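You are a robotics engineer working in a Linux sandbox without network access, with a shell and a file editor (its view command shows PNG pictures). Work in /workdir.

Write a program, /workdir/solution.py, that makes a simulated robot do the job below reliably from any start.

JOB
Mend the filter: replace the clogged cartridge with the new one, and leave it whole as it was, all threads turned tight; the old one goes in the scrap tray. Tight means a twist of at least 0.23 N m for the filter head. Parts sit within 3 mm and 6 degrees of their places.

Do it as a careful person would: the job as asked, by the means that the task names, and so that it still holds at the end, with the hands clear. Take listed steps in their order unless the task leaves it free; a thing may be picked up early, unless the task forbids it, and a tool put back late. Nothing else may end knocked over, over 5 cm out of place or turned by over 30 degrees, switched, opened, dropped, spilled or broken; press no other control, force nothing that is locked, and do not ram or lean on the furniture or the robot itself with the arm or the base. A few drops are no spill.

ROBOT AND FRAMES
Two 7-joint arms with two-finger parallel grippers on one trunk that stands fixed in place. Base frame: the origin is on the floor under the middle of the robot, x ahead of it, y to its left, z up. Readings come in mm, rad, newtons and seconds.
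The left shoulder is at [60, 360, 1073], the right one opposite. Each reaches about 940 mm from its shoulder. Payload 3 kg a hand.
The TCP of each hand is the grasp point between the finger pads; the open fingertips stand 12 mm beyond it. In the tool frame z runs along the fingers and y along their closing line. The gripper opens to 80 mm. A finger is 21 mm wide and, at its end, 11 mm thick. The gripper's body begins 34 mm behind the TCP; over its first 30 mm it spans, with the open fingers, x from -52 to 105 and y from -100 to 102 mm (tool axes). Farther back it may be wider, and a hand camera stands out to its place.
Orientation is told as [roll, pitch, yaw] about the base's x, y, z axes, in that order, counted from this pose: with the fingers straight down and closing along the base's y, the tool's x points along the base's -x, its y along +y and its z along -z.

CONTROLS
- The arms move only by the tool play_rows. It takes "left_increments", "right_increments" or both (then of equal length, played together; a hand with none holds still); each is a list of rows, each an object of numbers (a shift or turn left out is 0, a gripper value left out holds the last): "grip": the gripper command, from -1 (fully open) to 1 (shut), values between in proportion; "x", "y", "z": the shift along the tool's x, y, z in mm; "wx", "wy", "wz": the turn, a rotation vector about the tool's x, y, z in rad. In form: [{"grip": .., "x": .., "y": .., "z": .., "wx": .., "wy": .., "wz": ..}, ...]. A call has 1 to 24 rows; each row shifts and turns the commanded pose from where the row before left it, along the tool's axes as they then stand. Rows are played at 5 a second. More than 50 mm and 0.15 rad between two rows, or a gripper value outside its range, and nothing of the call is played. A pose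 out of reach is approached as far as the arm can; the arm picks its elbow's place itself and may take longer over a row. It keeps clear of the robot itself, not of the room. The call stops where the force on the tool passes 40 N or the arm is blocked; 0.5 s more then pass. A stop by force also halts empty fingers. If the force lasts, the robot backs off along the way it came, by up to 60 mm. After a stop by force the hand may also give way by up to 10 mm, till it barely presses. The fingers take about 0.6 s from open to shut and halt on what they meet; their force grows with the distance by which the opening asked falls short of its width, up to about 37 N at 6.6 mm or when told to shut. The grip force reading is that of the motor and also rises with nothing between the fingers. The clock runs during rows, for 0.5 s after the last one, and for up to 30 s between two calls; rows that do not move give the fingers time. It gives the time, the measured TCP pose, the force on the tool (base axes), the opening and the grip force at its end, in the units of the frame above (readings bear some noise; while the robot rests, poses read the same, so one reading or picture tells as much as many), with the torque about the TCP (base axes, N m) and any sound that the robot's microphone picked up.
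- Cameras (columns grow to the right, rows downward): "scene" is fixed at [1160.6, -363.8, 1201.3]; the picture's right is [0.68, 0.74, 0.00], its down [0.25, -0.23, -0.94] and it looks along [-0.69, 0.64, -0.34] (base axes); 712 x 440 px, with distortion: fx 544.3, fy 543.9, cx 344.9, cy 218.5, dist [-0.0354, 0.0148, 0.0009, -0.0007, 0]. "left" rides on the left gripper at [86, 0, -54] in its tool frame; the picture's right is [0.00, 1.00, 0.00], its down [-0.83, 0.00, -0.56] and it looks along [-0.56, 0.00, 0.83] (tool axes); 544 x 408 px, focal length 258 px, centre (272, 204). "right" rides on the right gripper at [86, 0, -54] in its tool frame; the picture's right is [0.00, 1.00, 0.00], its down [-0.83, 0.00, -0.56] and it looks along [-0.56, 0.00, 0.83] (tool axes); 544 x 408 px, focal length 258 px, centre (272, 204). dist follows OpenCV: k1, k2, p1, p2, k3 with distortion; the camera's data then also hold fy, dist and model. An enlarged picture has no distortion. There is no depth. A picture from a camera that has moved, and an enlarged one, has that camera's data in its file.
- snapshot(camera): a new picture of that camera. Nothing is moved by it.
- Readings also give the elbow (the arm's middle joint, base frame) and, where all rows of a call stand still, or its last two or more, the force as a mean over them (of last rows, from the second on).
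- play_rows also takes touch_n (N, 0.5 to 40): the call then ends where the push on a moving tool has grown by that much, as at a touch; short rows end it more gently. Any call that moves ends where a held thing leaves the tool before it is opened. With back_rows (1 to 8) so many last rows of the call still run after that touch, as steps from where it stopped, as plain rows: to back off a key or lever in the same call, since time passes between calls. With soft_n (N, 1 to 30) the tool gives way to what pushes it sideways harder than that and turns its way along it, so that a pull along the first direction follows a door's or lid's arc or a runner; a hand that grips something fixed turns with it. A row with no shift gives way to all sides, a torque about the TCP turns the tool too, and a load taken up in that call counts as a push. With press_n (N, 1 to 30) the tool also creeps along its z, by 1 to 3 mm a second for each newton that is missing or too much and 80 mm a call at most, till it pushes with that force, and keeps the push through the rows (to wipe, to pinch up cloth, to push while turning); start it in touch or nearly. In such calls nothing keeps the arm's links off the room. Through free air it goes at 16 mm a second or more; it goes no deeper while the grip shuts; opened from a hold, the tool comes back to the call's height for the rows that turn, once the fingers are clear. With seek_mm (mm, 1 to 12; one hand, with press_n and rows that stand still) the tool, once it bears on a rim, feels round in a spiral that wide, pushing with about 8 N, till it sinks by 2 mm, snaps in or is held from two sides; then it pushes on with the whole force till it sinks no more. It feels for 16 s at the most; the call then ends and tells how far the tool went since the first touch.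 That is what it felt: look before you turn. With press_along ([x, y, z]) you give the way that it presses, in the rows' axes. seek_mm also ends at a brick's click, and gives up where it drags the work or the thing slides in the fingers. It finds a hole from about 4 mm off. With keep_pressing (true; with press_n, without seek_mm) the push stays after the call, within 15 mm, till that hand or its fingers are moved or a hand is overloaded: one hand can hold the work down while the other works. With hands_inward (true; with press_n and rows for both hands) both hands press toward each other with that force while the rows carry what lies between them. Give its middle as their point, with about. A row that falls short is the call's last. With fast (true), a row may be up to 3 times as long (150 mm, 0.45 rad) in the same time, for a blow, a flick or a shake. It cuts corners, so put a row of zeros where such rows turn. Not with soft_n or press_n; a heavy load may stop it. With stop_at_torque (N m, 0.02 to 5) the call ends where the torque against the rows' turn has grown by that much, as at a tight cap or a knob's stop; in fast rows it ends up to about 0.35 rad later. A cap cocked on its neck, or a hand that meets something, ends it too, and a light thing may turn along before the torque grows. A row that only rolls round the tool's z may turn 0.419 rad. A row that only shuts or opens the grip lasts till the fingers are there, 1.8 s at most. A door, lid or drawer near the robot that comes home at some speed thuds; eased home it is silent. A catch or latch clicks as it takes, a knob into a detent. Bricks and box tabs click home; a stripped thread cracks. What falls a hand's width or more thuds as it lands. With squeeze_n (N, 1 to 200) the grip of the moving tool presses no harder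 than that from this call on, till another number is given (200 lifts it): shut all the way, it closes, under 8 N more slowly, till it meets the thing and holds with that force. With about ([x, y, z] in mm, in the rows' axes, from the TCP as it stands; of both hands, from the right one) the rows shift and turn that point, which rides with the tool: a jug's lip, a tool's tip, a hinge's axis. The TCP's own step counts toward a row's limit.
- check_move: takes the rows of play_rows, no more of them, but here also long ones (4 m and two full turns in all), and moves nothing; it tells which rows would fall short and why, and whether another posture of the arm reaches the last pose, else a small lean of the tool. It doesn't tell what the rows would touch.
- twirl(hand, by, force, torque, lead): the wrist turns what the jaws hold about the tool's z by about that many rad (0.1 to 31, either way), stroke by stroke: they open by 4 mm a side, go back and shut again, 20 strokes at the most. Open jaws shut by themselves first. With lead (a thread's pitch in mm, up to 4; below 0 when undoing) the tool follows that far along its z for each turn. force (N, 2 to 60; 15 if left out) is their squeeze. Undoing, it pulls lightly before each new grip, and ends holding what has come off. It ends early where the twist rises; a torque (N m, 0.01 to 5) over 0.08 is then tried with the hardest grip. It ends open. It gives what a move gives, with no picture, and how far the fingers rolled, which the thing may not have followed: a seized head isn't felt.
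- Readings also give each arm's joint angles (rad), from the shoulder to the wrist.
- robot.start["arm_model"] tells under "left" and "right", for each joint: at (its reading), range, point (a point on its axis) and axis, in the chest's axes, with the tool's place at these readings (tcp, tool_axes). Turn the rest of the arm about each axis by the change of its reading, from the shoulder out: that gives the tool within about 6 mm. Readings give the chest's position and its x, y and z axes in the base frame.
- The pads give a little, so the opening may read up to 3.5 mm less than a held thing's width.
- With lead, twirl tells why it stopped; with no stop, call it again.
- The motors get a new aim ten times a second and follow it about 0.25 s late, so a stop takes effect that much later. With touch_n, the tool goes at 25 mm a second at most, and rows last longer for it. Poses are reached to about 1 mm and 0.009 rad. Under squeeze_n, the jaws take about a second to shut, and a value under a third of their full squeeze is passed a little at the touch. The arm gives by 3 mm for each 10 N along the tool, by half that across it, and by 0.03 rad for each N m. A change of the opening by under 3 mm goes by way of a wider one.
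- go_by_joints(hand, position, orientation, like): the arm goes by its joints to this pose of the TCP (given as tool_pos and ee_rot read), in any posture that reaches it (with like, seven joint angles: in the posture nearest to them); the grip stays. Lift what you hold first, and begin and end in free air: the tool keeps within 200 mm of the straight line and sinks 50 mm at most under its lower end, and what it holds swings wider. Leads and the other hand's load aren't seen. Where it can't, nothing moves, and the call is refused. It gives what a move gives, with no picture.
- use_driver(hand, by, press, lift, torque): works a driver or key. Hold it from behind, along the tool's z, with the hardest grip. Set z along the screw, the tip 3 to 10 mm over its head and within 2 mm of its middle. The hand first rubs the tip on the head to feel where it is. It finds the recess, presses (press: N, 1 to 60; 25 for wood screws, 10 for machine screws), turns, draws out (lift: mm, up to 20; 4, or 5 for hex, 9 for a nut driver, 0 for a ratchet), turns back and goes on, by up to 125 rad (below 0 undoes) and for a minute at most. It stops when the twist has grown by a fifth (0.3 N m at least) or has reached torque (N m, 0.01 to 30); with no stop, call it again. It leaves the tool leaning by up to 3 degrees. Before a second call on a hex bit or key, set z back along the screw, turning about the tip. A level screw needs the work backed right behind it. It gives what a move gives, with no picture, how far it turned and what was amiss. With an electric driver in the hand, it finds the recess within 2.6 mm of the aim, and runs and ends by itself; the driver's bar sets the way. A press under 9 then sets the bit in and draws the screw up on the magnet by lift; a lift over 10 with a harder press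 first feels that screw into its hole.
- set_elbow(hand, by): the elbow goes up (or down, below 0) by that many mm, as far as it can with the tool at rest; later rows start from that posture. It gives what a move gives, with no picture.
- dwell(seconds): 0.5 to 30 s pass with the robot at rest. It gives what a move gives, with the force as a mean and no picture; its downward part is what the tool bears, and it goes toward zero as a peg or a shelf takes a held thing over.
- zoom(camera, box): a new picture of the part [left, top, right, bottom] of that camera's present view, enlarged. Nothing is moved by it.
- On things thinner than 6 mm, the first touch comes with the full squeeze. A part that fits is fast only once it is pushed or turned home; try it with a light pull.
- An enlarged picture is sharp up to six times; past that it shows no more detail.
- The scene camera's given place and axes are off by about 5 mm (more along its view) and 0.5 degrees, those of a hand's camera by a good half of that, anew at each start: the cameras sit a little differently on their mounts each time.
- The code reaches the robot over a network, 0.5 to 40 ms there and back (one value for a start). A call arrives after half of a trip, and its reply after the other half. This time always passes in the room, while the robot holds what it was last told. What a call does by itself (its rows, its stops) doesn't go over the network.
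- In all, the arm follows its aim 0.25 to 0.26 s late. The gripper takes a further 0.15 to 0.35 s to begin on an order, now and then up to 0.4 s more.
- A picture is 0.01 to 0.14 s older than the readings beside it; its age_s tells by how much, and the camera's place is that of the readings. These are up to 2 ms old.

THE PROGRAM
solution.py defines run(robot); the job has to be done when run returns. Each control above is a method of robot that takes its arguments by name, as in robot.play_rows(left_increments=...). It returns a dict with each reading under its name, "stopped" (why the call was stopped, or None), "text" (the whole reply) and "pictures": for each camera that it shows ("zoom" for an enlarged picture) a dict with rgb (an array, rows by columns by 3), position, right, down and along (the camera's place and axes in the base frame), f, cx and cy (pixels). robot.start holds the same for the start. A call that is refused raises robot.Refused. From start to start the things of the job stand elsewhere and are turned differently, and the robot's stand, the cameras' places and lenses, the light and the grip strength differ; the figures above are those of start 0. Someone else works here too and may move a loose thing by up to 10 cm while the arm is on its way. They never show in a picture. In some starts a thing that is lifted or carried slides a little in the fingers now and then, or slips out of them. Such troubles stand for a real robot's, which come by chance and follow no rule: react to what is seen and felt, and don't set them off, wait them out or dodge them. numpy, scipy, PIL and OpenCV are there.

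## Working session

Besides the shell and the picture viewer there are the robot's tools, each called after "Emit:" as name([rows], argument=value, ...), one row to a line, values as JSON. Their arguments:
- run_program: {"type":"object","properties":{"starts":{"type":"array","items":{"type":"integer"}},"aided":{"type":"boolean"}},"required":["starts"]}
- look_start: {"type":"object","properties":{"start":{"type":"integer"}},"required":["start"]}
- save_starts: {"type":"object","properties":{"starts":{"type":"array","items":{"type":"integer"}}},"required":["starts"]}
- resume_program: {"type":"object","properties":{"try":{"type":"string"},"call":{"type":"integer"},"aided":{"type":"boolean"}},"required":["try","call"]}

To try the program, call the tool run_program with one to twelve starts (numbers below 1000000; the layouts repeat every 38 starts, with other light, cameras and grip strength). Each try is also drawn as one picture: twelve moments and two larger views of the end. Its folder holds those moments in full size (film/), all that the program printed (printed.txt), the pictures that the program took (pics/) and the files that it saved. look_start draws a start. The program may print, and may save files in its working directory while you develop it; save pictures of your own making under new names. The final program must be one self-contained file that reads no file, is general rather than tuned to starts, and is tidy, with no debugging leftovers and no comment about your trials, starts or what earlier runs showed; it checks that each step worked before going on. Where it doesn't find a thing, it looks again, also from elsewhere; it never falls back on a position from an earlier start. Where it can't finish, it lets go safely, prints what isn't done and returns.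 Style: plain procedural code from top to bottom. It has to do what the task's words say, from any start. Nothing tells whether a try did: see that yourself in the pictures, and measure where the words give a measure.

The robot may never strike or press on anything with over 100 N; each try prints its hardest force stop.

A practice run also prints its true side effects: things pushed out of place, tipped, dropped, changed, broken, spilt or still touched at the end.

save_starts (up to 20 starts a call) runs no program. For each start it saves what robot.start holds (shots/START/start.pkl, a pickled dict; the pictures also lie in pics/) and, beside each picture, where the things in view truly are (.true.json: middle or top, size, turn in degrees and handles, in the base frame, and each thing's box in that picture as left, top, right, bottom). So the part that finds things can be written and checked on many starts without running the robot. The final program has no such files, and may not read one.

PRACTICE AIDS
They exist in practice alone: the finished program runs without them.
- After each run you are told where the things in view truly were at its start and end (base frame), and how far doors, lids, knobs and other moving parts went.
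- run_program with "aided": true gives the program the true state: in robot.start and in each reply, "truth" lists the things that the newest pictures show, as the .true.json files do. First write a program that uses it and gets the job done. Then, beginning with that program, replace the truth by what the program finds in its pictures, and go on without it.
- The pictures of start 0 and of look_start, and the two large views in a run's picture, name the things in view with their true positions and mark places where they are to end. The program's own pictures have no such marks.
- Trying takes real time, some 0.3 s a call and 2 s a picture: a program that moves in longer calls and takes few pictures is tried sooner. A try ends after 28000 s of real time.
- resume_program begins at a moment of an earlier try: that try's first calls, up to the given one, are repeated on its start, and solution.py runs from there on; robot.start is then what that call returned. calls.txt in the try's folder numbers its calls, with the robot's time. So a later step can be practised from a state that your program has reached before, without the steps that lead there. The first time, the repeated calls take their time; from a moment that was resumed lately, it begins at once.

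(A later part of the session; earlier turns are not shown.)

```bash
cd /workdir && cat src/head.py src/parts.py src/vis.py src/motion.py
```

```text
"""Replace the clogged cartridge of a shower filter.

The filter is carried to the counter's edge, where one hand can hold the bowl from the front while
the other turns the head from above. Lengths are in mm and angles in rad, in the base frame.
"""
from itertools import product

import cv2
import numpy as np
from scipy.ndimage import binary_erosion, map_coordinates, maximum_filter1d
from scipy.optimize import least_squares
from scipy.spatial.distance import cdist
from scipy.spatial.transform import Rotation


class Trouble(Exception):
    """A step did not go as it should."""


class Lost(Trouble):
    """A part is nowhere to be seen."""


class Slip(Trouble):
    """A part has left the fingers."""


# ---------------------------------------------------------------- geometry

UP = np.array([0.0, 0.0, 1.0])
FINGERS_DOWN = np.diag([-1.0, 1.0, -1.0])


def wrap(angle, period=2 * np.pi):
    return (angle + period / 2) % period - period / 2


def turn(vector):
    return Rotation.from_rotvec(vector).as_matrix()


def at(place, z):
    return np.array([place[0], place[1], z], float)


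def level(angle):
    return np.array([np.cos(angle), np.sin(angle), 0.0])


def azimuth(vector):
    return np.arctan2(vector[1], vector[0])


def apart(a, b):
    return np.linalg.norm((a - b)[..., :2], axis=-1)


def tilt(R):
    return np.arccos(np.clip(R[2, 2], -1, 1))


def upright(yaw):
    return turn(yaw * UP)


def lying(yaw, roll=0.0, tipped=np.pi / 2):
    """Axes tipped over toward yaw, with x level but for the roll."""
    return upright(yaw) @ turn([0, tipped, 0]) @ upright(np.pi / 2 + roll)


def righted(R, left):
    """Tipped axes raised by the shortest way until this much tilt is left."""
    return turn((left - tilt(R)) * level(azimuth(R[:, 2]) + np.pi / 2)) @ R


def attitude(yaw, lean=0.0):
    """The tool pointing down, leaning toward yaw, with its camera on the side away from yaw."""
    return upright(yaw) @ turn([0, -lean, 0]) @ FINGERS_DOWN


def heading(R):
    return np.arctan2(-R[0, 1], R[1, 1])


def rings(steps, count=40):
    """Points round the z axis for each (z, radius)."""
    return np.array([radius * level(a) + z * UP for z, radius in steps for a in np.arange(count) * 2 * np.pi / count])


def block(x, y, z, step):
    axes = [np.linspace(low, high, int(np.ceil((high - low) / step)) + 1) for low, high in (x, y, z)]
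    return np.stack(np.meshgrid(*axes), -1).reshape(-1, 3)


# ---------------------------------------------------------------- the parts

# A part's pose is its middle and its axes: z up when it stands, x along the pipe or the tray.
# The middle of the head, and of the whole filter, is that of the cross pipe.
TITLES = {"filter": "filter", "head": "filter head", "bowl": "bowl", "old": "clogged cartridge",
          "new": "new cartridge", "tray": "scrap tray"}
STANDS = {"filter": 121, "head": 56, "bowl": 39, "old": 50, "new": 50, "tray": 12.5}
BOWL_FLOOR = 5
TRAY_FLOOR = 4
THREAD_PITCH = 3
THREAD_DEPTH = 8
THREAD_SHORTFALL = 0.06
TIGHT, TIGHTEST = 0.35, 0.46

# The room that a part takes, as balls (x, y, z, radius).
CARTRIDGE = [(0, 0, z, 21) for z in (-29, 0, 29)]
HEAD = [(0, 0, -27, 29), (-22, 0, 0, 12), (0, 0, 0, 12), (22, 0, 0, 12)]
TRAY = [(x, y, 8.5, 4) for x in np.linspace(-67, 67, 12) for y in np.linspace(-47, 47, 9)
        if abs(x) > 66 or abs(y) > 46] + [(x, 0, -48, 40) for x in (-25, 25)]
BALLS = {"filter": HEAD + [(0, 0, -60, 28), (0, 0, -93, 28)], "head": HEAD,
         "bowl": [(0, 0, -11, 28), (0, 0, 11, 28)], "old": CARTRIDGE, "new": CARTRIDGE, "tray": TRAY}

# How the parts look: a hue, convex shapes with a stretch of z that lacks the hue, and the middles
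# of the patches of that hue with their radius. The bowl's blue is close to the cloth's: it is
# searched for by a narrow range of hue, and outlined by one with some to spare.
BRASS, OLIVE, GREEN = (36, 51), (47, 66), (125, 165)
PIPE_ENDS = [rings([(side * 24.6, 10.5), (side * 34, 10.5)])[:, ::-1] for side in (1, -1)]
TRAY_SHAPE = np.vstack([rings([(-12, 6), (12.5, 8)]) + [x, y, 0] for x in (-62, 62) for y in (-42, 42)])
LOOKS = {
    "pipe": dict(hue=BRASS, shapes=PIPE_ENDS, patches=[(-29, 0, 0), (29, 0, 0)], radius=9),
    "pipe end": dict(hue=BRASS, shapes=PIPE_ENDS[:1], patches=[(32, 0, 0)], radius=11),
    "bowl": dict(hue=(190, 209), spare=5, shapes=[rings([(-39, 25), (-35, 27.5), (25, 27.7), (39, 25.7)])],
                 bare=(-8, 22), patches=[(0, 0, -25), (0, 0, 30)], radius=27),
    "new": dict(hue=GREEN, shapes=[rings([(-50, 21), (50, 21)])], bare=(-44, 44),
                patches=[(0, 0, -47), (0, 0, 47)], radius=18),
    "old": dict(hue=(21, 66), shapes=[rings([(-50, 20.8), (50, 20.8)])],
                patches=[(0, 0, -30), (0, 0, 0), (0, 0, 30)], radius=24),
    "new cap": dict(hue=GREEN, shapes=[rings([(43, 21), (50, 21)])], patches=[(0, 0, 47)], radius=20),
    "old cap": dict(hue=OLIVE, shapes=[rings([(44, 20.8), (50, 20.8)])], patches=[(0, 0, 47)], radius=20),
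    "tray": dict(hue=(-5, 20), shapes=[TRAY_SHAPE], patches=[(-22, 0, 0), (22, 0, 0)], radius=42),
}

# The ways a part may rest: its look, its height over what it stands on, its attitudes, how far the
# height and the tilt may differ from these, and the share of the outline that makes it certain.
HALF_TURN = np.arange(12) * np.pi / 12
ANY_YAW = [upright(yaw) for yaw in HALF_TURN]
ON_ITS_SIDE = [lying(yaw) for yaw in HALF_TURN]
EITHER_WAY = [lying(yaw + flip) for yaw in HALF_TURN for flip in (0, np.pi)]
ROLLED = [lying(yaw, roll) for yaw in HALF_TURN for roll in (0, -0.55, 0.55)]
ON_A_PIPE_END = ("pipe end", 34, [lying(0, np.pi / 2)], 1, 0.02, 0.7)
RESTS = {
    "filter": [("pipe", 121, ANY_YAW, 0.1, 0.005, 0.58), ("pipe", 29, ROLLED, 2, 0.15, 0.55), ON_A_PIPE_END],
    "head": [("pipe", 56, ANY_YAW, 0.1, 0.005, 0.58), ("pipe", 129, ANY_YAW, 2, 0.02, 0.58),
             ("pipe", 12, [lying(yaw, 0, 2.29) for yaw in HALF_TURN], 1, 0.02, 0.55), ON_A_PIPE_END],
    "bowl": [("bowl", 39, [upright(0)], 0.1, 0.002, 0.42), ("bowl", 28, EITHER_WAY, 2, 0.1, 0.55)],
    "old": [("old cap", 50, [upright(0)], 0.1, 0.002, 0.68), ("old", 21, ON_ITS_SIDE, 0.2, 0.01, 0.65),
            ("old", 29, ON_ITS_SIDE, 4, 0.15, 0.73)],
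    "new": [("new cap", 50, [upright(0)], 0.1, 0.002, 0.68), ("new", 21, ON_ITS_SIDE, 0.2, 0.01, 0.55),
            ("new", 29, ON_ITS_SIDE, 4, 0.15, 0.63)],
    "tray": [("tray", 12.5, ANY_YAW, 0.1, 0.002, 0.55)],
}

# How a fallen part is taken: the places along its axis, the opening to come with and its width there.
FALLEN = {"filter": ((-62, -35, -85), 80, 56), "head": ((-38, -30), 80, 58), "bowl": ((20, 0, -20), 80, 55),
          "old": ((0, 20, 39), 56, 41.5), "new": ((0, 20, 39), 56, 41.5)}


# ---------------------------------------------------------------- seeing

def prepare(picture, name):
    """A picture with its colours balanced against the pale counter."""
    rgb = cv2.GaussianBlur(picture["rgb"].astype(np.float32), (0, 0), 0.6)
    focal, centre = picture["f"], np.array([picture["cx"], picture["cy"]])
    if "dist" in picture:
        lens = np.array([[focal, 0, centre[0]], [0, focal, centre[1]], [0, 0, 1]])
        rgb = cv2.undistort(rgb, lens, np.array(picture["dist"], float))
    darkest = rgb.min(2)
    pale = (darkest >= np.percentile(darkest, 60)) & (rgb.max(2) < 252)
    white = np.median(rgb[pale], 0) if pale.any() else np.float32(255)
    return dict(name=name, hsv=cv2.cvtColor(rgb / white, cv2.COLOR_RGB2HSV), focal=focal, centre=centre - 0.5,
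                place=np.array(picture["position"], float),
                axes=np.column_stack([picture[k] for k in ("right", "down", "along")]))


def project(view, points, mount):
    """Pixels of the points, and pixels to the mm there. mount corrects the camera's place and axes."""
    local = ((points - view["place"]) @ view["axes"] - mount[:3]) @ turn(mount[3:])
    scale = view["focal"] / np.maximum(local[..., 2], 1)
    return view["centre"] + local[..., :2] * scale[..., None], scale


def in_frame(view, pixels):
    return ((pixels > 1) & (pixels < np.array(view["hsv"].shape[1::-1]) - 2)).all(-1)


def colour_mask(view, look, spare=0):
    hue, saturation, value = cv2.split(view["hsv"])
    low, high = LOOKS[look]["hue"]
    mask = ((hue - low) % 360 < high + spare - low) & (saturation > 0.33) & (value > 0.08)
    return mask.astype(np.float32)


def patchiness(view, sums, points, radius, mount):
    """How much more of the colour lies at each point than around it."""
    pixels, scale = project(view, points, mount)
    limit = np.array(sums.shape[::-1]) - 1

    def box(half):
        half = np.maximum(half * scale, 1)[:, None]
        (x0, y0), (x1, y1) = (np.clip(np.rint(pixels + 0.5 + s * half), 0, limit).astype(int).T for s in (-1, 1))
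        return sums[y1, x1] - sums[y0, x1] - sums[y1, x0] + sums[y0, x0], (x1 - x0) * (y1 - y0) + 1.0

    (core, core_area), (near, near_area), (far, far_area) = (box(k * radius) for k in (0.7, 1.1, 1.7))
    return np.maximum(core / core_area - (far - near) / (far_area - near_area + 1), 0) * in_frame(view, pixels)


def guesses(st, views, look, heights, attitudes, middle, span):
    """The likeliest few poses in front of the robot and within span of middle, each with its score."""
    radius = LOOKS[look]["radius"]
    bounds = np.clip([middle[:2] - span, middle[:2] + span], (350, -700), (1150, 700))
    grid = block(*bounds.T, (0, 0), radius / 2.5)
    sums = [cv2.integral(colour_mask(view, look)) for view in views]
    found = []
    for z in heights:
        for R in attitudes:
            score = sum(np.sqrt(patchiness(view, s, grid + z * UP + R @ patch, radius, st["mount"][view["name"]]))
                        for view, s in zip(views, sums) for patch in LOOKS[look]["patches"])
            for _ in range(3):
                best = score.argmax()
                found.append((score[best] / len(LOOKS[look]["patches"]), grid[best] + z * UP, R))
                score[apart(grid, grid[best]) < 3 * radius] = 0
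    return sorted((guess for guess in found if guess[0] > 0.2), key=lambda guess: -guess[0])[:6]


def outline(view, look, shape, p, R, mount):
    """Points along the coloured stretches of the shape's outline, each with the outward way in the picture."""
    pixels, _ = project(view, p + shape @ R.T, mount)
    first = cv2.convexHull(pixels.astype(np.float32), returnPoints=False)[:, 0]
    second = np.roll(first, -1)
    sides = pixels[second] - pixels[first]
    ends = np.cumsum(np.r_[0, np.linalg.norm(sides, axis=1)])
    count = 160 // len(LOOKS[look]["shapes"])
    index, share = np.divmod(np.interp((np.arange(count) + 0.5) * ends[-1] / count, ends, np.arange(len(ends))), 1)
    index = index.astype(int)
    points = shape[first[index]] * (1 - share[:, None]) + shape[second[index]] * share[:, None]
    outward = sides[index][:, ::-1] * [1, -1] / np.diff(ends)[index, None]
    low, high = LOOKS[look].get("bare", (0, 0))
    coloured = (points[:, 2] <= low) | (points[:, 2] >= high)
    if look == "pipe":
        # The pipe's end face mirrors what lies before it, so the rim toward the camera is left out.
        facing = np.clip((view["place"] - p) @ R[:, 0], shape[:, 0].min(), shape[:, 0].max())
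        coloured = abs(points[:, 0] - facing) > 0.01
    return points[coloured], outward[coloured]


def trace(view, mask, look, p, R, mount, reach):
    """Points of the look's outline, each with the nearest edge of the colour across the outline."""
    outlines = [outline(view, look, shape, p, R, mount) for shape in LOOKS[look]["shapes"]]
    points, outward = map(np.vstack, zip(*outlines))
    pixels, scale = project(view, p + points @ R.T, mount)
    offsets = np.linspace(-1, 1, 33) * np.maximum(reach * scale, 2.0)[:, None]
    probes = pixels[:, None] + offsets[..., None] * outward[:, None]
    inside = map_coordinates(mask, [probes[..., 1], probes[..., 0]], order=1, mode="nearest") - 0.5
    falls = (inside[:, :-1] > 0) & (inside[:, 1:] <= 0)
    rows, nearest = np.arange(len(points)), np.where(falls, abs(offsets[:, :-1]), np.inf).argmin(1)
    seen = falls[rows, nearest] & in_frame(view, pixels)
    before, after = inside[rows, nearest], inside[rows, nearest + 1]
    part = (before / np.maximum(before - after, 1e-6))[:, None]
    edges = probes[rows, nearest] * (1 - part) + probes[rows, nearest + 1] * part
    return points[seen], outward[seen], edges[seen], seen.mean() if len(seen) else 0.0


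def fit(st, views, look, p, R, slack, calibrate=False):
    """Lay the shape's outline on the pictures. slack says how far the pose may be off (mm and rad).

    Returns the pose and the share of the outline that was found. With calibrate, the views are all
    from one camera, whose mount is corrected along with the pose.
    """
    masks = [cv2.GaussianBlur(colour_mask(view, look, LOOKS[look].get("spare", 0)), (0, 0), 0.8) for view in views]
    slack = np.r_[slack, [2.5, 2.5, 5, 0.006, 0.006, 0.006] if calibrate else []]
    x = np.zeros(len(slack))

    def unpack(x):
        change = x * slack
        mounts = [change[6:] if calibrate else st["mount"][view["name"]] for view in views]
        return p + change[:3], turn(change[3:6]) @ R, mounts

    def misfit(x, traces, reach):
        q, Q, mounts = unpack(x)
        terms = [x]
        for view, mount, (points, outward, edges, _) in zip(views, mounts, traces):
            pixels, scale = project(view, q + points @ Q.T, mount)
            error = ((pixels - edges) * outward).sum(1) / np.maximum(scale, 1)
            terms.append(np.arctan(error * 3 / reach) * reach / 3)
        return np.concatenate(terms)

    for reach in np.geomspace(6 + LOOKS[look]["radius"] / 2, 1.2, 7):
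        q, Q, mounts = unpack(x)
        traces = [trace(view, mask, look, q, Q, mount, reach) for view, mask, mount in zip(views, masks, mounts)]
        x = least_squares(misfit, x, args=(traces, reach), max_nfev=6).x
    q, Q, mounts = unpack(x)
    if calibrate:
        st["mount"][views[0]["name"]] = mounts[0]
    return q, Q, np.mean([t[3] for t in traces])


# ---------------------------------------------------------------- moving

SIDE = {"left": 1, "right": -1}
OTHER = {"left": "right", "right": "left"}
REACH, FULL_REACH = 706, 713
WRIST_RANGE = 2.5
TRAVEL_HEIGHT = 195
PARKED = {hand: np.array([400, 360 * side, 0]) for hand, side in SIDE.items()}
STILL = [{}] * 2

# Postures, as joint angles of either arm: at rest, holding from the front and turning from above.
ELBOW_UP = [0, -0.7, 0, 2.55, 0, 1.3, 0]
ELBOW_IN = [1.5, 0.2, -0.45, 2.72, -2.03, 1.23, -3.31]
ELBOW_OUT = [-0.15, 0.5, 0.85, 1.9, -0.45, 1.05, -0.5]


def pose(st, hand):
    angles = Rotation.from_euler("xyz", st["now"][hand + "_ee_rot"])
    return np.array(st["now"][hand + "_tool_pos"], float), angles.as_matrix() @ FINGERS_DOWN


def shoulder(st, hand):
    start = st["robot"].start
    return np.add(start["arm_model"][hand]["point"][0], start["chest position"])


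def easy_yaw(st, hand, p):
    """The yaw at p that leaves the last joint in the middle of its range."""
    return azimuth(p - shoulder(st, hand)) - 0.78 * SIDE[hand]


def wrist_turn(st, hand, p, R):
    return wrap(heading(R) - easy_yaw(st, hand, p))


def wrist(st):
    return wrist_turn(st, st["out"], *pose(st, st["out"]))


def stretch(st, hand, p, R):
    """How far the arm must reach from its shoulder to its wrist."""
    line = p - 207 * R[:, 2] - shoulder(st, hand)
    along = line @ R[:, 2]
    return np.hypot(along, np.linalg.norm(line - along * R[:, 2]) - 88)


def path(st, hand, start, corners, R, step, angle=0.14):
    """Poses from start by the corners, turning to R the way that the wrist allows."""
    corners = np.array([start[0], *corners])
    lengths = np.cumsum(np.r_[0, np.linalg.norm(np.diff(corners, axis=0), axis=1) + 1e-6])
    swing = (wrap(easy_yaw(st, hand, corners[-1]) - easy_yaw(st, hand, corners[0]))
             + wrist_turn(st, hand, corners[-1], R) - wrist_turn(st, hand, *start))
    rest = Rotation.from_matrix(start[1].T @ upright(-swing) @ R).as_rotvec()
    count = int(max(lengths[-1] / step, (abs(swing) + np.linalg.norm(rest)) / angle)) + 1
    return [(np.array([np.interp(share * lengths[-1], lengths, axis) for axis in corners.T]),
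             upright(share * swing) @ start[1] @ turn(share * rest)) for share in np.linspace(0, 1, count + 1)]


def rows_along(poses):
    steps = [(*R.T @ (q - p), *Rotation.from_matrix(R.T @ Q).as_rotvec()) for (p, R), (q, Q) in zip(poses, poses[1:])]
    return [dict(zip(("x", "y", "z", "wx", "wy", "wz"), map(float, step))) for step in steps]


def in_hand(st):
    """The poses of the parts that are held."""
    p, R = pose(st, st["out"])
    return {name: (p + R @ q, R @ Q) for name, (q, Q) in st["held"].items()}


def play(st, hand, rows, **options):
    """Play the rows, up to the first that is out of reach. True if a touch or twist asked for ended them."""
    for first in range(0, len(rows), 24):
        st["now"] = st["robot"].play_rows(**{hand + "_increments": rows[first:first + 24]}, **options)
        if st["held"]:
            st["things"].update(in_hand(st))
            if st["now"][st["out"] + "_opening"] < st["width"] - 8 or "left the tool" in (st["now"]["stopped"] or ""):
                st["held"] = {}
                raise Slip("a part slipped out of the fingers")
        if st["now"]["stopped"] and not options:
            raise Trouble(st["now"]["stopped"])
        if st["now"]["stopped"] or "out of reach" in st["now"]["text"]:
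            return bool(st["now"]["stopped"])
    return False


def move(st, hand, p, R, step=40, **options):
    return play(st, hand, rows_along(path(st, hand, pose(st, hand), [p], R, step)) + STILL, **options)


def settle(st, hand, p, R, step=15):
    """Move until the tool is right at the pose."""
    for _ in range(4):
        move(st, hand, p, R, step)
        if np.linalg.norm(pose(st, hand)[0] - p) < 0.7:
            return
    if np.linalg.norm(pose(st, hand)[0] - p) > 3:
        raise Trouble("the hand doesn't get where it should be")


def rise(st, hand, by, step=15):
    p, R = pose(st, hand)
    move(st, hand, p + by * UP, R, step)


def jaws(st, hand, opening):
    play(st, hand, [{"grip": float(np.clip(1 - opening / 40, -1, 1))}])


def fly(st, hand, p, R):
    """Take the empty hand to this pose, high over everything."""
    here, axes = pose(st, hand)
    high = st["counter"] + TRAVEL_HEIGHT
    if here[2] < high - 15:
        move(st, hand, at(here, high), axes)
    move(st, hand, at(p, max(high, p[2])), R)
    if p[2] < high - 1 and move(st, hand, p, R, 5, touch_n=8):
        raise Trouble("the hand met something on its way down")


def swing_to(st, hand, p, R, posture):
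    """Take the empty hand to this pose by the joints, in the posture nearest to the one given."""
    angles = Rotation.from_matrix(R @ FINGERS_DOWN).as_euler("xyz").tolist()
    st["now"] = st["robot"].go_by_joints(hand=hand, position=list(map(float, p)), orientation=angles, like=posture)


def park(st):
    """Bring both hands clear of the counter."""
    if st["out"]:
        fly(st, st["out"], at(PARKED[st["out"]], st["counter"] + 340), attitude(0))
        st["out"] = None
    if st["holder"]:
        swing_to(st, st["holder"], at(PARKED[st["holder"]], st["counter"] + 340), attitude(0), ELBOW_UP)
        st["holder"] = None


def use(st, hand):
    """Leave the counter to this hand alone."""
    if st["holder"] or st["out"] != hand:
        park(st)
    st["out"] = hand
```

```bash
cd /workdir && cat src/find.py
```

```text
# ---------------------------------------------------------------- finding things

def picture(st, camera):
    return prepare(st["robot"].snapshot(camera=camera)["pictures"][camera], camera)


def look_from(st, p, height, swing):
    """A picture from above p, or from as near there as the arm reaches."""
    hand = st["out"]
    p = at(p, st["counter"] + height)
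    R = attitude(easy_yaw(st, hand, p) + swing * SIDE[hand])
    while stretch(st, hand, p, R) > REACH - 8:
        p -= 5 * level(azimuth(p - shoulder(st, hand)))
    fly(st, hand, p, R)
    return picture(st, hand)


def sample(st, view, image, points):
    """The image's values where the view shows these points; not a number outside it."""
    pixels, _ = project(view, points, st["mount"][view["name"]])
    return map_coordinates(image, pixels.T[::-1], order=1, cval=np.nan)


def nearest_hand(st, p, hands):
    return min(hands, key=lambda hand: apart(p, shoulder(st, hand)))


def floor_under(st, name, p):
    """The height of what a part at p stands on."""
    things = st["things"]
    if name in ("old", "new") and "bowl" in things and apart(p, things["bowl"][0]) < 15:
        return st["counter"] + BOWL_FLOOR
    in_tray = name != "tray" and (abs((p - things["tray"][0]) @ things["tray"][1])[:2] < [60, 40]).all()
    return st["counter"] + TRAY_FLOOR * in_tray


def body_side(st, views, name, p, R, tipped):
    """The axes of a fallen part with this pipe: its body lies where the counter's plain top isn't seen."""
    body = rings([(z, radius) for z in range(-22, -STANDS[name], -6) for radius in (9, 18, 26)], 16)
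    marks = [np.minimum(np.hypot(*np.gradient(view["hsv"][..., 2])) * 25, 1)
             + colour_mask(view, "bowl") * (name == "filter") for view in views]
    options = [R @ turn([angle, 0, 0]) for angle in np.arange(0, 2 * np.pi, 0.03)]
    return max(options, key=lambda Q: -10 * abs(tilt(Q) - tipped) + sum(
        np.nan_to_num(sample(st, view, mark, p + body @ Q.T)).mean() for view, mark in zip(views, marks)))


def sighting(st, views, name, span, as_a_hint=False):
    """The part's pose where it was last seen, or else within span of there; None if it isn't seen.

    That a part rests in another way than it did is believed only from two views, or as a hint.
    Among other things, or where a closer look has missed it, more of its outline must show.
    """
    last_p, last_R = st["things"][name]
    found = [(0, None, None, None)]

    def consider(rest, p, R, trust):
        look, height, attitudes, slack, lean, certain = rest
        p = at(p, floor_under(st, name, p) + height)
        p, R, share = fit(st, views, look, p, R, [10, 10, slack, lean, lean, 0.2])
        if len(views) > 1 and share > 0.4:
            # Views disagree by a few mm, so each may shift the outline a little for itself.
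            share = np.mean([fit(st, [view], look, p, R, [1, 1, 1e-3, 1e-3, 1e-3, 1e-3])[2] for view in views])
        among_clutter = not trust and st["bare"] is not None and apart(st["bare"], p).min() > 45
        doubt = 0.17 * among_clutter + 0.1 * sum(apart(place, p) < 45 for place in st["missed"])
        found.append((share + trust * (apart(p, last_p) < 15) - certain - doubt, p, R, tilt(attitudes[0])))

    same = min(RESTS[name], key=lambda rest: abs(st["counter"] + rest[1] - last_p[2])
               + 50 * abs(tilt(rest[2][0]) - tilt(last_R)) + 30 * abs(abs(rest[2][0][2, 0]) - abs(last_R[2, 0])))
    consider(same, last_p, upright(azimuth(last_R[:, 0])) if tilt(same[2][0]) < 0.1 else last_R, 0.15)
    if span and found[-1][0] < 0.15:
        for rest in RESTS[name] if len(views) > 1 or as_a_hint else [same]:
            for _, p, R in guesses(st, views, rest[0], [st["counter"] + rest[1]], rest[2], last_p, span):
                consider(rest, p, R, 0)
    _, p, R, tipped = max(found, key=lambda entry: entry[0])
    if p is None:
        return None
    if name in ("filter", "head") and tipped > 1:
        return p, body_side(st, views, name, p, R, tipped)
    spin = azimuth((R.T @ last_R)[:, 0])
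    return p, R @ upright(spin if name in ("bowl", "old", "new") else np.pi * round(spin / np.pi))


def locate(st, views, name, span=130):
    """Bring the part's pose up to date from these views. True if it was found."""
    found = sighting(st, views, name, span)
    if found:
        st["things"][name] = found
    return bool(found)


def in_sight(st):
    """The parts that are neither held nor hidden under the head."""
    hidden = ["bowl", *contents(st, "bowl")] if capped(st) else []
    return [name for name in st["things"] if name not in hidden and name not in st["held"]]


def notice_moves(st, views, names):
    """Check that these parts are still where they were, and follow any that has been moved.

    That a cartridge has left the bowl or the tray is believed only from the first view, the close one.
    A passing glance is easily misled, so each part is followed only once in this way.
    """
    for name in names:
        stowed = name in contents(st, "bowl") or name == "old" and binned(st)
        if name not in st["followed"] and not any(sighting(st, [view], name, 0) for view in views):
            for view in views[:1] if stowed else views:
                found = sighting(st, [view], name, 110)
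                if found and 15 < apart(found[0], st["things"][name][0]) < 115:
                    st["things"][name] = found
                    st["followed"].append(name)
                    break


def close_look(st, name):
    """Locate the part from where the hand stands, or else from another side. Gives the view that shows it."""
    hand = st["out"]
    view = picture(st, hand)
    if locate(st, [view], name):
        return view
    p, R = pose(st, hand)
    swing = wrist(st) - 1.3 * np.sign(wrist(st))
    view = look_from(st, st["things"][name][0], TRAVEL_HEIGHT, swing * SIDE[hand])
    if not locate(st, [view], name):
        st["missed"].append(st["things"][name][0])
        raise Trouble(f"the {TITLES[name]} isn't where it was")
    fly(st, hand, p, R)
    return view


def find(st, name):
    """Look at the part from above; if it isn't there, look from other sides and all along the counter.

    What looks like it in only one view gets a closer look. The hand keeps off the back of the counter
    and off the other hand.
    """
    last = st["things"][name][0]
    places = [(last, 215, 160, (0.78, -0.8)), (last, 290, 300, (-1.6, 2.0))]
    places += [((st["edge"] + 70, y), 330, np.inf, (0.4, 2.1)) for y in (0, -300, 300)]
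    hints = []
    while places:
        place, height, span, swings = places.pop(0)
        hand = nearest_hand(st, at(place, 0), st["calibrated"])
        place = min(place[0], st["edge"] + 260), SIDE[hand] * max(SIDE[hand] * place[1], -130)
        use(st, hand)
        views = []
        for swing in swings:
            views.append(look_from(st, place, height, swing))
            if locate(st, views, name, span if len(views) > 1 or len(RESTS[name]) == 1 else 0):
                return views
        for view in views:
            hint = sighting(st, [view], name, np.inf, as_a_hint=True)
            if hint and len(hints) < 5 and all(apart(hint[0], other) > 50 for other in hints):
                hints.append(hint[0])
                places.insert(0, (hint[0], 260, np.inf, (0.78, -0.8)))
    raise Lost(f"the {TITLES[name]} is nowhere to be seen")


def start_views(st):
    return [prepare(shot, camera) for camera, shot in st["robot"].start["pictures"].items()]


def first_sight(st):
    """Roughly where the counter's top and the three things are."""
    views = start_views(st)
    for y in (250, 50, -150, None):
        middle, span = np.array([750, 0, 0]), 500
        trays = guesses(st, views, "tray", np.arange(600, 1000, 15), ANY_YAW[::3], middle, span)
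        counter = trays[0][1][2] - STANDS["tray"] if trays else 0
        bowls = guesses(st, views, "bowl", counter + np.arange(9, 70, 10), [upright(0)], middle, span)
        news = guesses(st, views, "new", counter + np.arange(20, 81, 10), [upright(0)], middle, span)
        if trays and bowls and news:
            st["counter"] = np.median([counter, bowls[0][1][2] - STANDS["bowl"], news[0][1][2] - STANDS["new"]])
            for name, found in (("tray", trays), ("filter", bowls), ("new", news)):
                st["things"][name] = at(found[0][1], st["counter"] + STANDS[name]), found[0][2]
            return
        if y is not None:
            hand = "left" if y > 100 else "right"
            move(st, hand, np.array([480, y + 150 * SIDE[hand], 1200]), attitude(0))
            views += [picture(st, hand), picture(st, "scene")]
    raise Trouble("the filter, the new cartridge and the scrap tray can't all be seen")


def feel_counter(st, hand):
    """Touch the top of the filter's pipe with shut fingers, to learn the counter's height."""
    p = st["things"]["filter"][0] + 24 * UP
    yaw = azimuth(p - shoulder(st, hand))
    lean = next((lean for lean in np.arange(0, 0.8, 0.1) if stretch(st, hand, p, attitude(yaw, lean)) < REACH), 0.8)
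    fly(st, hand, p + 50 * UP, attitude(yaw, lean))
    jaws(st, hand, 0)
    touched = move(st, hand, p - 20 * UP, attitude(yaw, lean), 2, touch_n=4)
    top = pose(st, hand)[0][2] - 12 - 5 * lean
    rise(st, hand, 50)
    jaws(st, hand, 80)
    if not touched:
        raise Trouble("the filter isn't felt where it was seen")
    st["counter"] = top - 12 - STANDS["filter"]


def calibrate(st, hand):
    """Look at the filter's pipe from three sides, to learn how this hand's camera sits."""
    use(st, hand)
    for _ in range(5):
        st["mount"][hand] = np.zeros(6)
        middle = st["things"]["filter"][0]
        views = [look_from(st, middle, TRAVEL_HEIGHT, swing) for swing in (2.1, 0, -2.1)]
        found = guesses(st, views, "pipe", middle[2] + np.arange(-30, 31, 6), ANY_YAW, middle, 140)
        if not found:
            break
        p, R, share = fit(st, views, "pipe", *found[0][1:], [10, 10, 10, 0.005, 0.005, 0.2], calibrate=True)
        yaw = azimuth(st["things"]["filter"][1][:, 0])
        st["things"]["filter"] = p, upright(yaw + wrap(azimuth(R[:, 0]) - yaw, np.pi))
        if share < 0.58 or apart(p, middle) > 40:
            continue
        if not st["calibrated"]:
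            st["counter"] = p[2] - STANDS["filter"]
            feel_counter(st, hand)
        p, R, share = fit(st, views, "pipe", at(p, st["counter"] + STANDS["filter"]), st["things"]["filter"][1],
                          [10, 10, 0.2, 0.005, 0.005, 0.2], calibrate=True)
        if share > 0.58:
            st["things"]["filter"] = p, R
            st["calibrated"].append(hand)
            return views
    raise Trouble("the filter's head can't be made out")


def front_edge(st, view, p):
    """Where the pale counter begins, seen from above it near p."""
    xs = np.arange(p[0] - 330, p[0] + 40)
    points = np.array([(x, p[1] + y, st["counter"]) for y in range(-120, 121, 15) for x in xs])
    value = sample(st, view, view["hsv"][..., 2], points).reshape(-1, len(xs))
    rises = [np.nan_to_num(np.roll(value, -k, 1) - np.roll(value, k, 1))[:, 12:-12] for k in (2, 12)]
    sharp, broad = np.median(rises, 1)
    if (sharp + broad).max() < 0.3:
        raise Trouble("the counter's edge can't be made out")
    return xs[12:-12][(sharp + broad).argmax()]


def side_end(st, hand):
    """Where the counter ends on this hand's side, if that is within reach."""
    view, side = prepare(st["robot"].start["pictures"][hand], hand), SIDE[hand]
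    ys = side * np.arange(max(side * p[1] for p, _ in st["things"].values()), 640, 2)
    points = np.array([(st["edge"] + x, y, st["counter"]) for x in range(15, 250, 10) for y in ys])
    value = sample(st, view, view["hsv"][..., 2], points).reshape(-1, len(ys))
    low, middle = np.percentile(np.nan_to_num(value[:, :-6] - value[:, 6:]), [30, 50], axis=0)
    return next(iter(ys[6:][(low > 0.08) & (middle > 0.15)]), ys[-1])


def bare_places(st, views):
    """Places on the counter with nothing round them but parts of the job."""
    xs, ys = st["edge"] + np.arange(10, 450, 10), np.arange(-600, 601, 10)
    cells = np.array([(x, y, st["counter"]) for x in xs for y in ys])
    colours = [[sample(st, view, view["hsv"][..., k], cells) for k in (1, 2)] for view in views]
    bare = np.any([(saturation < 0.2) & (value > 0.55) for saturation, value in colours], 0)
    bare = (bare | (clearance(cells, obstacles(st, [])[1:]) < 25)) & (inland(st, cells) > 0)
    return cells[binary_erosion(bare.reshape(len(xs), -1), np.ones((7, 7)), border_value=1).ravel()]


def survey(st):
    """Learn the counter and where everything stands on it."""
    if not st["calibrated"]:
        first_sight(st)
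        for hand in SIDE:
            st["out"] = hand
            park(st)
        st["views"] = calibrate(st, nearest_hand(st, st["things"]["filter"][0], SIDE))
    use(st, st["calibrated"][0])
    place = st["things"]["filter"][0] - [25, 0, 0]
    for _ in range(2):
        st["views"].append(look_from(st, place, 280, -0.8))
        st["edge"] = front_edge(st, st["views"][-1], place)
        place = np.array([st["edge"] + 50, np.clip(place[1], -80, 80), 0])
    # Other things are green too, so all views so far have a say in where the new cartridge is looked for.
    views = start_views(st) + st["views"]
    found = guesses(st, views, "new", [st["counter"] + STANDS["new"]], [upright(0)], st["things"]["filter"][0], 500)
    if found:
        st["things"]["new"] = found[0][1:]
    st["views"] += find(st, "new") + find(st, "tray")
    park(st)
    scene = picture(st, "scene")
    if fit(st, [scene], "tray", *st["things"]["tray"], np.full(6, 1e-3), calibrate=True)[2] < 0.5:
        st["mount"]["scene"] = np.zeros(6)
    st["ends"] = side_end(st, "right"), side_end(st, "left")
    st["bare"] = bare_places(st, st["views"] + [scene])
```

```bash
cd /workdir && cat src/work.py
```

```text
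# ---------------------------------------------------------------- taking and putting

def note_hold(st, parts):
    """Remember how these parts sit in the hand."""
    p, R = pose(st, st["out"])
    st["held"] = {name: (R.T @ (q - p), R.T @ Q) for name, (q, Q) in parts.items()}
    st["things"].update(parts)


def seize(st, name, p, R, opening, width):
    """Come down on the part with the tool at this pose, and shut the fingers on it."""
    hand = st["out"]
    if pose(st, hand)[0][2] > p[2] + 40:
        jaws(st, hand, opening)
        move(st, hand, p + 40 * UP, R, 15)
        if move(st, hand, p + 10 * UP, R, 5, touch_n=6):
            raise Trouble(f"the hand met something over the {TITLES[name]}")
    settle(st, hand, p + 10 * UP, R)
    # Astride the pipe, the fingertips find the top of the head.
    astride = opening == 40 and standing(st, name)
    touched = move(st, hand, p - 9 * astride * UP, R, 2, touch_n=4)
    if touched != astride and abs(pose(st, hand)[0][2] - p[2]) > 3:
        raise Trouble(f"the {TITLES[name]} isn't felt where it was seen")
    jaws(st, hand, 0)
    if abs(st["now"][hand + "_opening"] - width) > 4:
        raise Trouble(f"the fingers missed the {TITLES[name]}")
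    (here, axes), (q, Q) = pose(st, hand), st["things"][name]
    shift = axes[:, 1] * ((here - q) @ axes[:, 1]) + astride * (here[2] - p[2]) * UP
    if name in ("filter", "head") or not standing(st, name):
        Q = upright(wrap(heading(axes) - azimuth(Q[:, 0 if standing(st, name) else 2]), np.pi / 2)) @ Q
    parts = {other: (st["things"][other][0] + shift, st["things"][other][1]) for other in contents(st, name)}
    st.update(opening=opening, width=width)
    note_hold(st, {name: (q + shift, Q), **parts})


def release(st, by):
    st["held"] = {}
    jaws(st, st["out"], st["opening"])
    p, R = pose(st, st["out"])
    back = UP - R[:, 2]
    move(st, st["out"], p + by * back / back[2], R, 15)


def hover(st, name, q, Q):
    """Look at the part from above the place where it is to be taken. True if it hadn't moved."""
    p, R = st["things"][name]
    fly(st, st["out"], at(p + q - 30 * Q[:, 2], max(st["counter"] + 130, (p + q)[2] + 68)), Q)
    view = close_look(st, name)
    before = obstacles(st, [name])
    notice_moves(st, [view, picture(st, "scene")], [other for other in in_sight(st) if other != name])
    return (apart(st["things"][name][0], p) < 10 and abs(st["things"][name][0][2] - p[2]) < 12
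            and np.trace(R.T @ st["things"][name][1]) > 2.9 and np.array_equal(before, obstacles(st, [name])))


def seen_in_hand(st, view, name):
    """The held part's pose in the tool's frame as this view shows it, and whether it shows it well."""
    (p, R), (q, Q) = pose(st, st["out"]), st["things"][name]
    look = "pipe" if name in ("filter", "head") else name
    # A cartridge may have slid right down to the fingertips.
    fits = {drop: fit(st, [view], look, q - drop * UP, Q, [3, 3, 4, 0.1, 0.1, 0.05])
            for drop in ((0, 15) if name in ("old", "new") else (0,))}
    q, Q, share = fits[max(fits, key=lambda drop: fits[drop][2] - drop / 100)]
    return R.T @ (q - p), R.T @ Q, share > 0.45


def follow_slide(st, name, before, after):
    """Allow for how far the part has slid in the fingers between two looks. True if it has.

    A turn of a few degrees is within what a single view gets wrong.
    """
    q, Q = st["held"][name]
    spin = after[1] @ before[1].T
    if Rotation.from_matrix(spin).magnitude() < 0.12:
        spin = np.eye(3)
    slid = after[0] + spin @ (q - before[0]), spin @ Q
    by = np.linalg.norm(placed(BALLS[name], *slid) - placed(BALLS[name], q, Q), axis=1).max()
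    if after[2] and np.linalg.norm(after[0] - q) > 14:
        slid = after[:2]
    elif not (before[2] and after[2] and by > 2.5):
        return False
    st["held"][name] = slid
    st["things"].update(in_hand(st))
    return True


def carry(st, p, R):
    hand = st["out"]
    poses = [pose(st, hand)]
    for number, (q, Q) in enumerate(route(st, p, R)):
        poses += path(st, hand, poses[-1], [q], Q, 15 if number else 10)[1:]
        if number == 0:
            poses += poses[-1:]
    play(st, hand, rows_along(poses) + STILL)


def put(st, name, where, base):
    """Carry the held part to one of the goals that where gives, and set it down there by touch."""
    hand, goals = st["out"], where(st, name)
    before = seen_in_hand(st, picture(st, hand), name)
    for arrived in range(5):
        cost, p, R = best_goal(st, hand, pose(st, hand), st["things"][name], st["opening"], goals,
                               obstacles(st, [*st["held"], *base]))
        if cost == np.inf:
            raise Trouble(f"the {TITLES[name]} can't be put down from this hold")
        if arrived and apart(p, pose(st, hand)[0]) < 12 and np.trace(R.T @ pose(st, hand)[1]) > 2.95:
            break
        carry(st, p, R)
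        view = picture(st, hand)
        after = seen_in_hand(st, view, name)
        if follow_slide(st, name, before, after):
            before = after
        if base:
            follow_base(st, view, base[0])
            goals = where(st, name)
    else:
        raise Trouble(f"the place for the {TITLES[name]} keeps changing")
    height = pose(st, hand)[0][2]
    nudges = [np.zeros(3)] + [3 * level(k * np.pi / 3) for k in range(6) if "bowl" in base]
    for nudge in nudges:
        settle(st, hand, at(p + nudge, height), R)
        if not move(st, hand, p + nudge - 10 * UP, R, 3, touch_n=4):
            raise Trouble(f"nothing bears the {TITLES[name]}")
        if pose(st, hand)[0][2] < p[2] + (24 if name in ("old", "new") else 13):
            break
        height = pose(st, hand)[0][2] + 6
        rise(st, hand, 6)
    else:
        raise Trouble(f"something is in the way of the {TITLES[name]}")
    release(st, 65)
    jaws(st, hand, 80)
    view = picture(st, hand)
    if not locate(st, [view], name):
        raise Trouble(f"the {TITLES[name]} isn't where it was put")
    if name in ("old", "new") and "bowl" in base:
        follow_base(st, view, "bowl")


def follow_base(st, view, base):
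    """Look again at the bowl or the tray; what stands in the bowl goes with it."""
    inside, before = set(contents(st, base)) - set(st["held"]), st["things"][base][0]
    if not locate(st, [view], base) and not sighting(st, [picture(st, "scene")], base, 0):
        raise Trouble(f"the {TITLES[base]} isn't where it was")
    if apart(st["things"][base][0], before) > 8:
        for name in inside:
            st["things"][name] = at(st["things"][base][0], st["things"][name][0][2]), st["things"][name][1]


def plan_shift(st, name, where, base, cleared):
    """The part to move next, the way to take it, where to put it and what lies under it there.

    That is this part to its goal if it can be done, else to a halt, else a neighbour out of its way.
    """
    things = st["things"]
    moves = [(name, where, list(base))] if standing(st, name) or where is in_the_tray else []
    moves += [(name, out_of_the_way, [])] * (where is not out_of_the_way or not moves)
    moves += [(name, laid_ready, [])] * (not standing(st, name))
    distance = {other: apart(things[other][0], things[name][0]) for other in in_sight(st)
                if other not in ["tray", *cleared, *contents(st, "bowl")] and standing(st, other)}
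    moves += [(other, out_of_the_way, []) for other in sorted(distance, key=distance.get) if 15 < distance[other] < 180]
    for part, goal, under in moves:
        way = choose_way(st, part, goal(st, part), under)
        if way:
            return part, way, goal, under
    raise Trouble(f"there is no way to take the {TITLES[name]}")


def shift(st, name, where, base=()):
    """Take a part and put it at one of the goals that where gives, or do what brings that nearer."""
    cleared = []
    for _ in range(6):
        part, (q, Q, opening, width), goal, under = plan_shift(st, name, where, base, cleared)
        planned = st["things"][part][1]
        if hover(st, part, q, Q):
            p, R = st["things"][part]
            if part == "filter" and not st["home"]:
                st["home"] = p, R
            spin = upright(Rotation.from_matrix(R @ planned.T).as_rotvec()[2])
            seize(st, part, p + spin @ q, spin @ Q, opening, width)
            st["missed"] = []
            put(st, part, goal, under)
            if part == name:
                return
            cleared.append(part)
    raise Trouble(f"the {TITLES[name]} keeps moving")


# ---------------------------------------------------------------- the thread

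def take_pipe(st, name, middle, yaw):
    """Take the head by its pipe, right over the bowl's middle, with the tool at this yaw."""
    seize(st, name, at(middle, st["things"][name][0][2] + 2.3), attitude(yaw), 40, 24)


def clamp(st, name):
    """One hand holds the bowl from the front, the other the head's pipe from above."""
    things, counter = st["things"], st["counter"]
    p, R = things[name]
    turner = turners(st, p)[0][1]
    holder = OTHER[turner]
    park(st)
    swing_to(st, holder, [410, 80 * SIDE[holder], counter + 120], HOLD, ELBOW_IN)
    st.update(holder=holder, out=turner)
    over = at(p - 60 * level(azimuth(p - shoulder(st, turner))), counter + 290)
    swing_to(st, turner, over, attitude(easy_yaw(st, turner, p)), ELBOW_OUT)
    move(st, holder, at(p - [100, 0, 0], counter + 70), HOLD)
    yaw = easy_yaw(st, turner, p) + wrap(azimuth(R[:, 0]) - easy_yaw(st, turner, p), np.pi)
    if not hover(st, name, np.zeros(3), attitude(yaw)):
        raise Trouble("something was moved")
    p = things[name][0]
    grasp = np.array([min(p[0] - 3, st["edge"] + 48), p[1], counter + 44])
    settle(st, holder, grasp - [57, 0, 0], HOLD, 30)
    if move(st, holder, grasp, HOLD, 5, touch_n=8):
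        raise Trouble("the holding hand met something")
    settle(st, holder, grasp, HOLD)
    jaws(st, holder, 0)
    if abs(st["now"][holder + "_opening"] - 55) > 3:
        raise Trouble("the holding hand missed the bowl")
    close_look(st, name)
    p, R = things[name]
    middle = np.array([p[0], pose(st, holder)[0][1], counter + STANDS["bowl"]])
    take_pipe(st, name, middle, yaw + wrap(azimuth(R[:, 0]) - yaw, np.pi))
    if name == "filter":
        p, R = things.pop("filter")
        things.update(head=(p, R), bowl=(p, R), old=(at(middle, counter + BOWL_FLOOR + STANDS["old"]), R))
        st.update(home=st["home"] or (p, R), held={"head": st["held"]["filter"]})
    things["bowl"] = middle, things["bowl"][1]


def unclamp(st):
    """The holding hand opens and draws back from the counter."""
    holder = st["holder"]
    jaws(st, holder, 80)
    p, R = pose(st, holder)
    if p[0] > st["edge"] - 30:
        move(st, holder, at([st["edge"] - 30, p[1]], p[2]), R, 15)
        move(st, holder, at([st["edge"] - 55, p[1]], st["counter"] + 74), R)
    move(st, holder, np.array([410, 80 * SIDE[holder], st["counter"] + 120]), HOLD)


def regrip(st):
    """Take the pipe anew, half a turn of the wrist toward the middle of its range."""
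    release(st, 32)
    twist(st, -np.pi * np.sign(wrist(st)), 0.4)
    yaw, pipe = heading(pose(st, st["out"])[1]), azimuth(st["things"]["head"][1][:, 0])
    take_pipe(st, "head", st["things"]["bowl"][0], yaw + wrap(pipe - yaw, np.pi))


def twist(st, angle, step, pitch=0, **options):
    """Roll the tool, the undoing way for an angle above 0."""
    count = int(abs(angle) / step) + 1
    row = {"wz": float(-angle / count), "z": float(-angle / count * pitch / 2 / np.pi)}
    return play(st, st["out"], [row] * count + STILL, **options)


def torque(st):
    """The twist between the two hands."""
    return (st["now"][st["out"] + "_moment"][2] - st["now"][st["holder"] + "_moment"][2]) / 2


def head_turned(st):
    """How far the head stands turned against the bowl from how it was."""
    return wrap(azimuth(st["things"]["head"][1][:, 0]) - azimuth(st["things"]["bowl"][1][:, 0]))


def thread_left(st):
    """How far the head is over its tight place."""
    return st["things"]["head"][0][2] - st["counter"] - STANDS["filter"]


def comes_off(st):
    """Whether the head follows a light pull. If it stays and its pipe slides in the fingers, take it anew."""
    hand, head = st["out"], st["things"]["head"]
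    p, R = pose(st, hand)
    if not move(st, hand, p + 15 * UP, R, 1.5, touch_n=7):
        return True
    if pose(st, hand)[0][2] < p[2] + 6:
        move(st, hand, p, R, 3)
    else:
        release(st, 25)
        st["things"]["head"] = head
        take_pipe(st, "head", st["things"]["bowl"][0], heading(R))
    return False


def undo_thread(st):
    """Turn the head back, stroke by stroke, until it comes off. Near the top it may wedge, and isn't forced."""
    for _ in range(15):
        gently = {"stop_at_torque": 0.3} if thread_left(st) > THREAD_DEPTH - 2 else {}
        if gently and comes_off(st):
            return
        if wrist(st) > 0.7:
            regrip(st)
        twist(st, np.pi / 2 - wrist(st), 0.14, THREAD_PITCH, **gently)
    raise Trouble("the head doesn't come off")


def set_head_straight(st):
    """Turn the lifted head to stand on the bowl as it did, and lower it."""
    twist(st, wrap(wrist(st) - THREAD_SHORTFALL - head_turned(st)) - wrist(st), 0.14)
    p, R = pose(st, st["out"])
    move(st, st["out"], p - 25 * UP, R, 2, touch_n=4)


def nip_up(st):
    """Turn on in small steps for as long as the thread resists. True once it is tight.

    A tight head is turned a little further if that brings it to stand as it did.
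    """
    torques = [0]
    while len(torques) < 5 or max(torques[-4:]) > 0.07 and len(torques) < 30:
        twist(st, -0.025, 0.02)
        torques.append(torque(st))
        if np.mean(torques[-2:]) > (TIGHTEST if head_turned(st) > 0 else TIGHT):
            return True
    return False


def tighten_thread(st):
    """Seat the head and turn it down until it is tight. True if it went all the way."""
    play(st, st["out"], STILL, press_n=6, seek_mm=5)
    for _ in range(22):
        if wrist(st) < -1.3:
            regrip(st)
        stopped = twist(st, max(-1.6, -1.6 - wrist(st)), 0.075, press_n=4, stop_at_torque=0.17)
        if (stopped or torque(st) > 0.1) and nip_up(st):
            return thread_left(st) < 3.5
    raise Trouble("the head doesn't get tight")


def unscrew(st, name):
    clamp(st, name)
    undo_thread(st)
    unclamp(st)
    put(st, "head", out_of_the_way, [])


def screw_on(st):
    clamp(st, "head")
    for attempt in range(3):
        if attempt or abs(head_turned(st) + THREAD_SHORTFALL) > 0.11:
            undo_thread(st)
            set_head_straight(st)
        if tighten_thread(st) and (abs(head_turned(st)) < 0.09 or attempt):
            break
    else:
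        raise Trouble("the head binds before it is down")
    release(st, 65)
    jaws(st, st["out"], 80)
    things = st["things"]
    things["filter"] = at(things.pop("bowl")[0], st["counter"] + STANDS["filter"]), things.pop("head")[1]
    del things["new"]
    unclamp(st)


# ---------------------------------------------------------------- the job

def at_home(st):
    (p, R), (_, q, Q) = st["things"]["filter"], back_home(st, "filter")[0]
    return apart(p, q) < 2 + st["homings"] and np.trace(R.T @ Q) > 1 + 2 * np.cos(0.05 + 0.02 * st["homings"])


def advance(st):
    """Do the next step of the job. False when none is left."""
    things = st["things"]
    whole, mended = "filter" in things, "new" not in things
    fallen = [name for name in things if name != "old" and not standing(st, name)]
    if fallen:
        shift(st, fallen[0], out_of_the_way)
    elif whole and not mended:
        if not turners(st, things["filter"][0]):
            shift(st, "filter", at_the_edge)
        elif len(st["calibrated"]) < 2:
            calibrate(st, OTHER[st["calibrated"][0]])
        else:
            unscrew(st, "filter")
    elif capped(st):
        if not turners(st, things["head"][0]):
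            shift(st, "head", out_of_the_way)
        elif "new" in contents(st, "bowl"):
            screw_on(st)
        else:
            unscrew(st, "head")
    elif "old" in things and not binned(st):
        shift(st, "old", in_the_tray, ["tray"])
    elif not whole:
        if not turners(st, things["bowl"][0]):
            shift(st, "bowl", at_the_edge)
        elif "new" not in contents(st, "bowl"):
            shift(st, "new", in_the_bowl, ["bowl"])
        else:
            shift(st, "head", on_the_bowl, ["bowl", "new"])
    elif not at_home(st):
        st["homings"] += 1
        shift(st, "filter", back_home)
    else:
        return False
    return True


def let_go(st):
    """Put down whatever is held, and take the hands off everything."""
    hand = st["out"]
    if st["held"] and not st["holder"]:
        try:
            put(st, next(iter(st["held"])), out_of_the_way, [])
        except (Trouble, st["robot"].Refused):
            if st["held"]:
                p, R = pose(st, hand)
                move(st, hand, at(p, st["counter"] + 12), R, 3, touch_n=4)
    elif st["held"]:
        p, R = pose(st, hand)
        move(st, hand, at(p, st["counter"] + 12), R, 3, touch_n=4)
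    st["held"] = {}
    if hand:
        jaws(st, hand, st["now"][hand + "_opening"] + 18)
        rise(st, hand, max(0, st["counter"] + TRAVEL_HEIGHT - pose(st, hand)[0][2]))
        jaws(st, hand, 80)
    if st["holder"]:
        unclamp(st)


def look_over(st):
    """Find every part anew. If the clogged cartridge is gone, the filter can still be mended."""
    for name in sorted(st["things"], key=lambda name: name != "head"):
        try:
            if name in in_sight(st):
                find(st, name)
        except Lost:
            if name != "old":
                raise
            del st["things"]["old"]


def left_undone(st):
    things = st["things"]
    if st["bare"] is None or "filter" in things and "new" in things:
        return ["the cartridge is not replaced"]
    checks = {"the clogged cartridge is not in the scrap tray": binned(st),
              "the filter is not screwed shut on the new cartridge": "filter" in things,
              "the filter is not back in its place": "filter" in things and at_home(st)}
    return [text for text, done in checks.items() if not done]


def run(robot):
    st = dict(robot=robot, now=robot.start, mount={camera: np.zeros(6) for camera in ("scene", *SIDE)}, calibrated=[],
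              counter=None, edge=None, ends=None, bare=None, views=[], things={}, home=None, homings=0,
              out=None, holder=None, held={}, opening=80, width=0, balked=[], missed=[], followed=[])
    troubles = 0
    for _ in range(60):
        try:
            if troubles:
                let_go(st)
            if st["bare"] is None:
                survey(st)
            elif troubles:
                look_over(st)
            if not advance(st):
                look_over(st)
                if not advance(st):
                    break
            troubles, st["balked"] = 0, []
        except (Trouble, robot.Refused) as trouble:
            print("Trouble:", trouble)
            if st["out"] and not isinstance(trouble, Slip):
                st["balked"].append(pose(st, st["out"]))
            troubles += 1
            if troubles > 7:
                break
    for text in left_undone(st):
        print("Not done:", text)
    try:
        if troubles:
            let_go(st)
        park(st)
    except (Trouble, robot.Refused) as trouble:
        print("The hands are not parked:", trouble)
```

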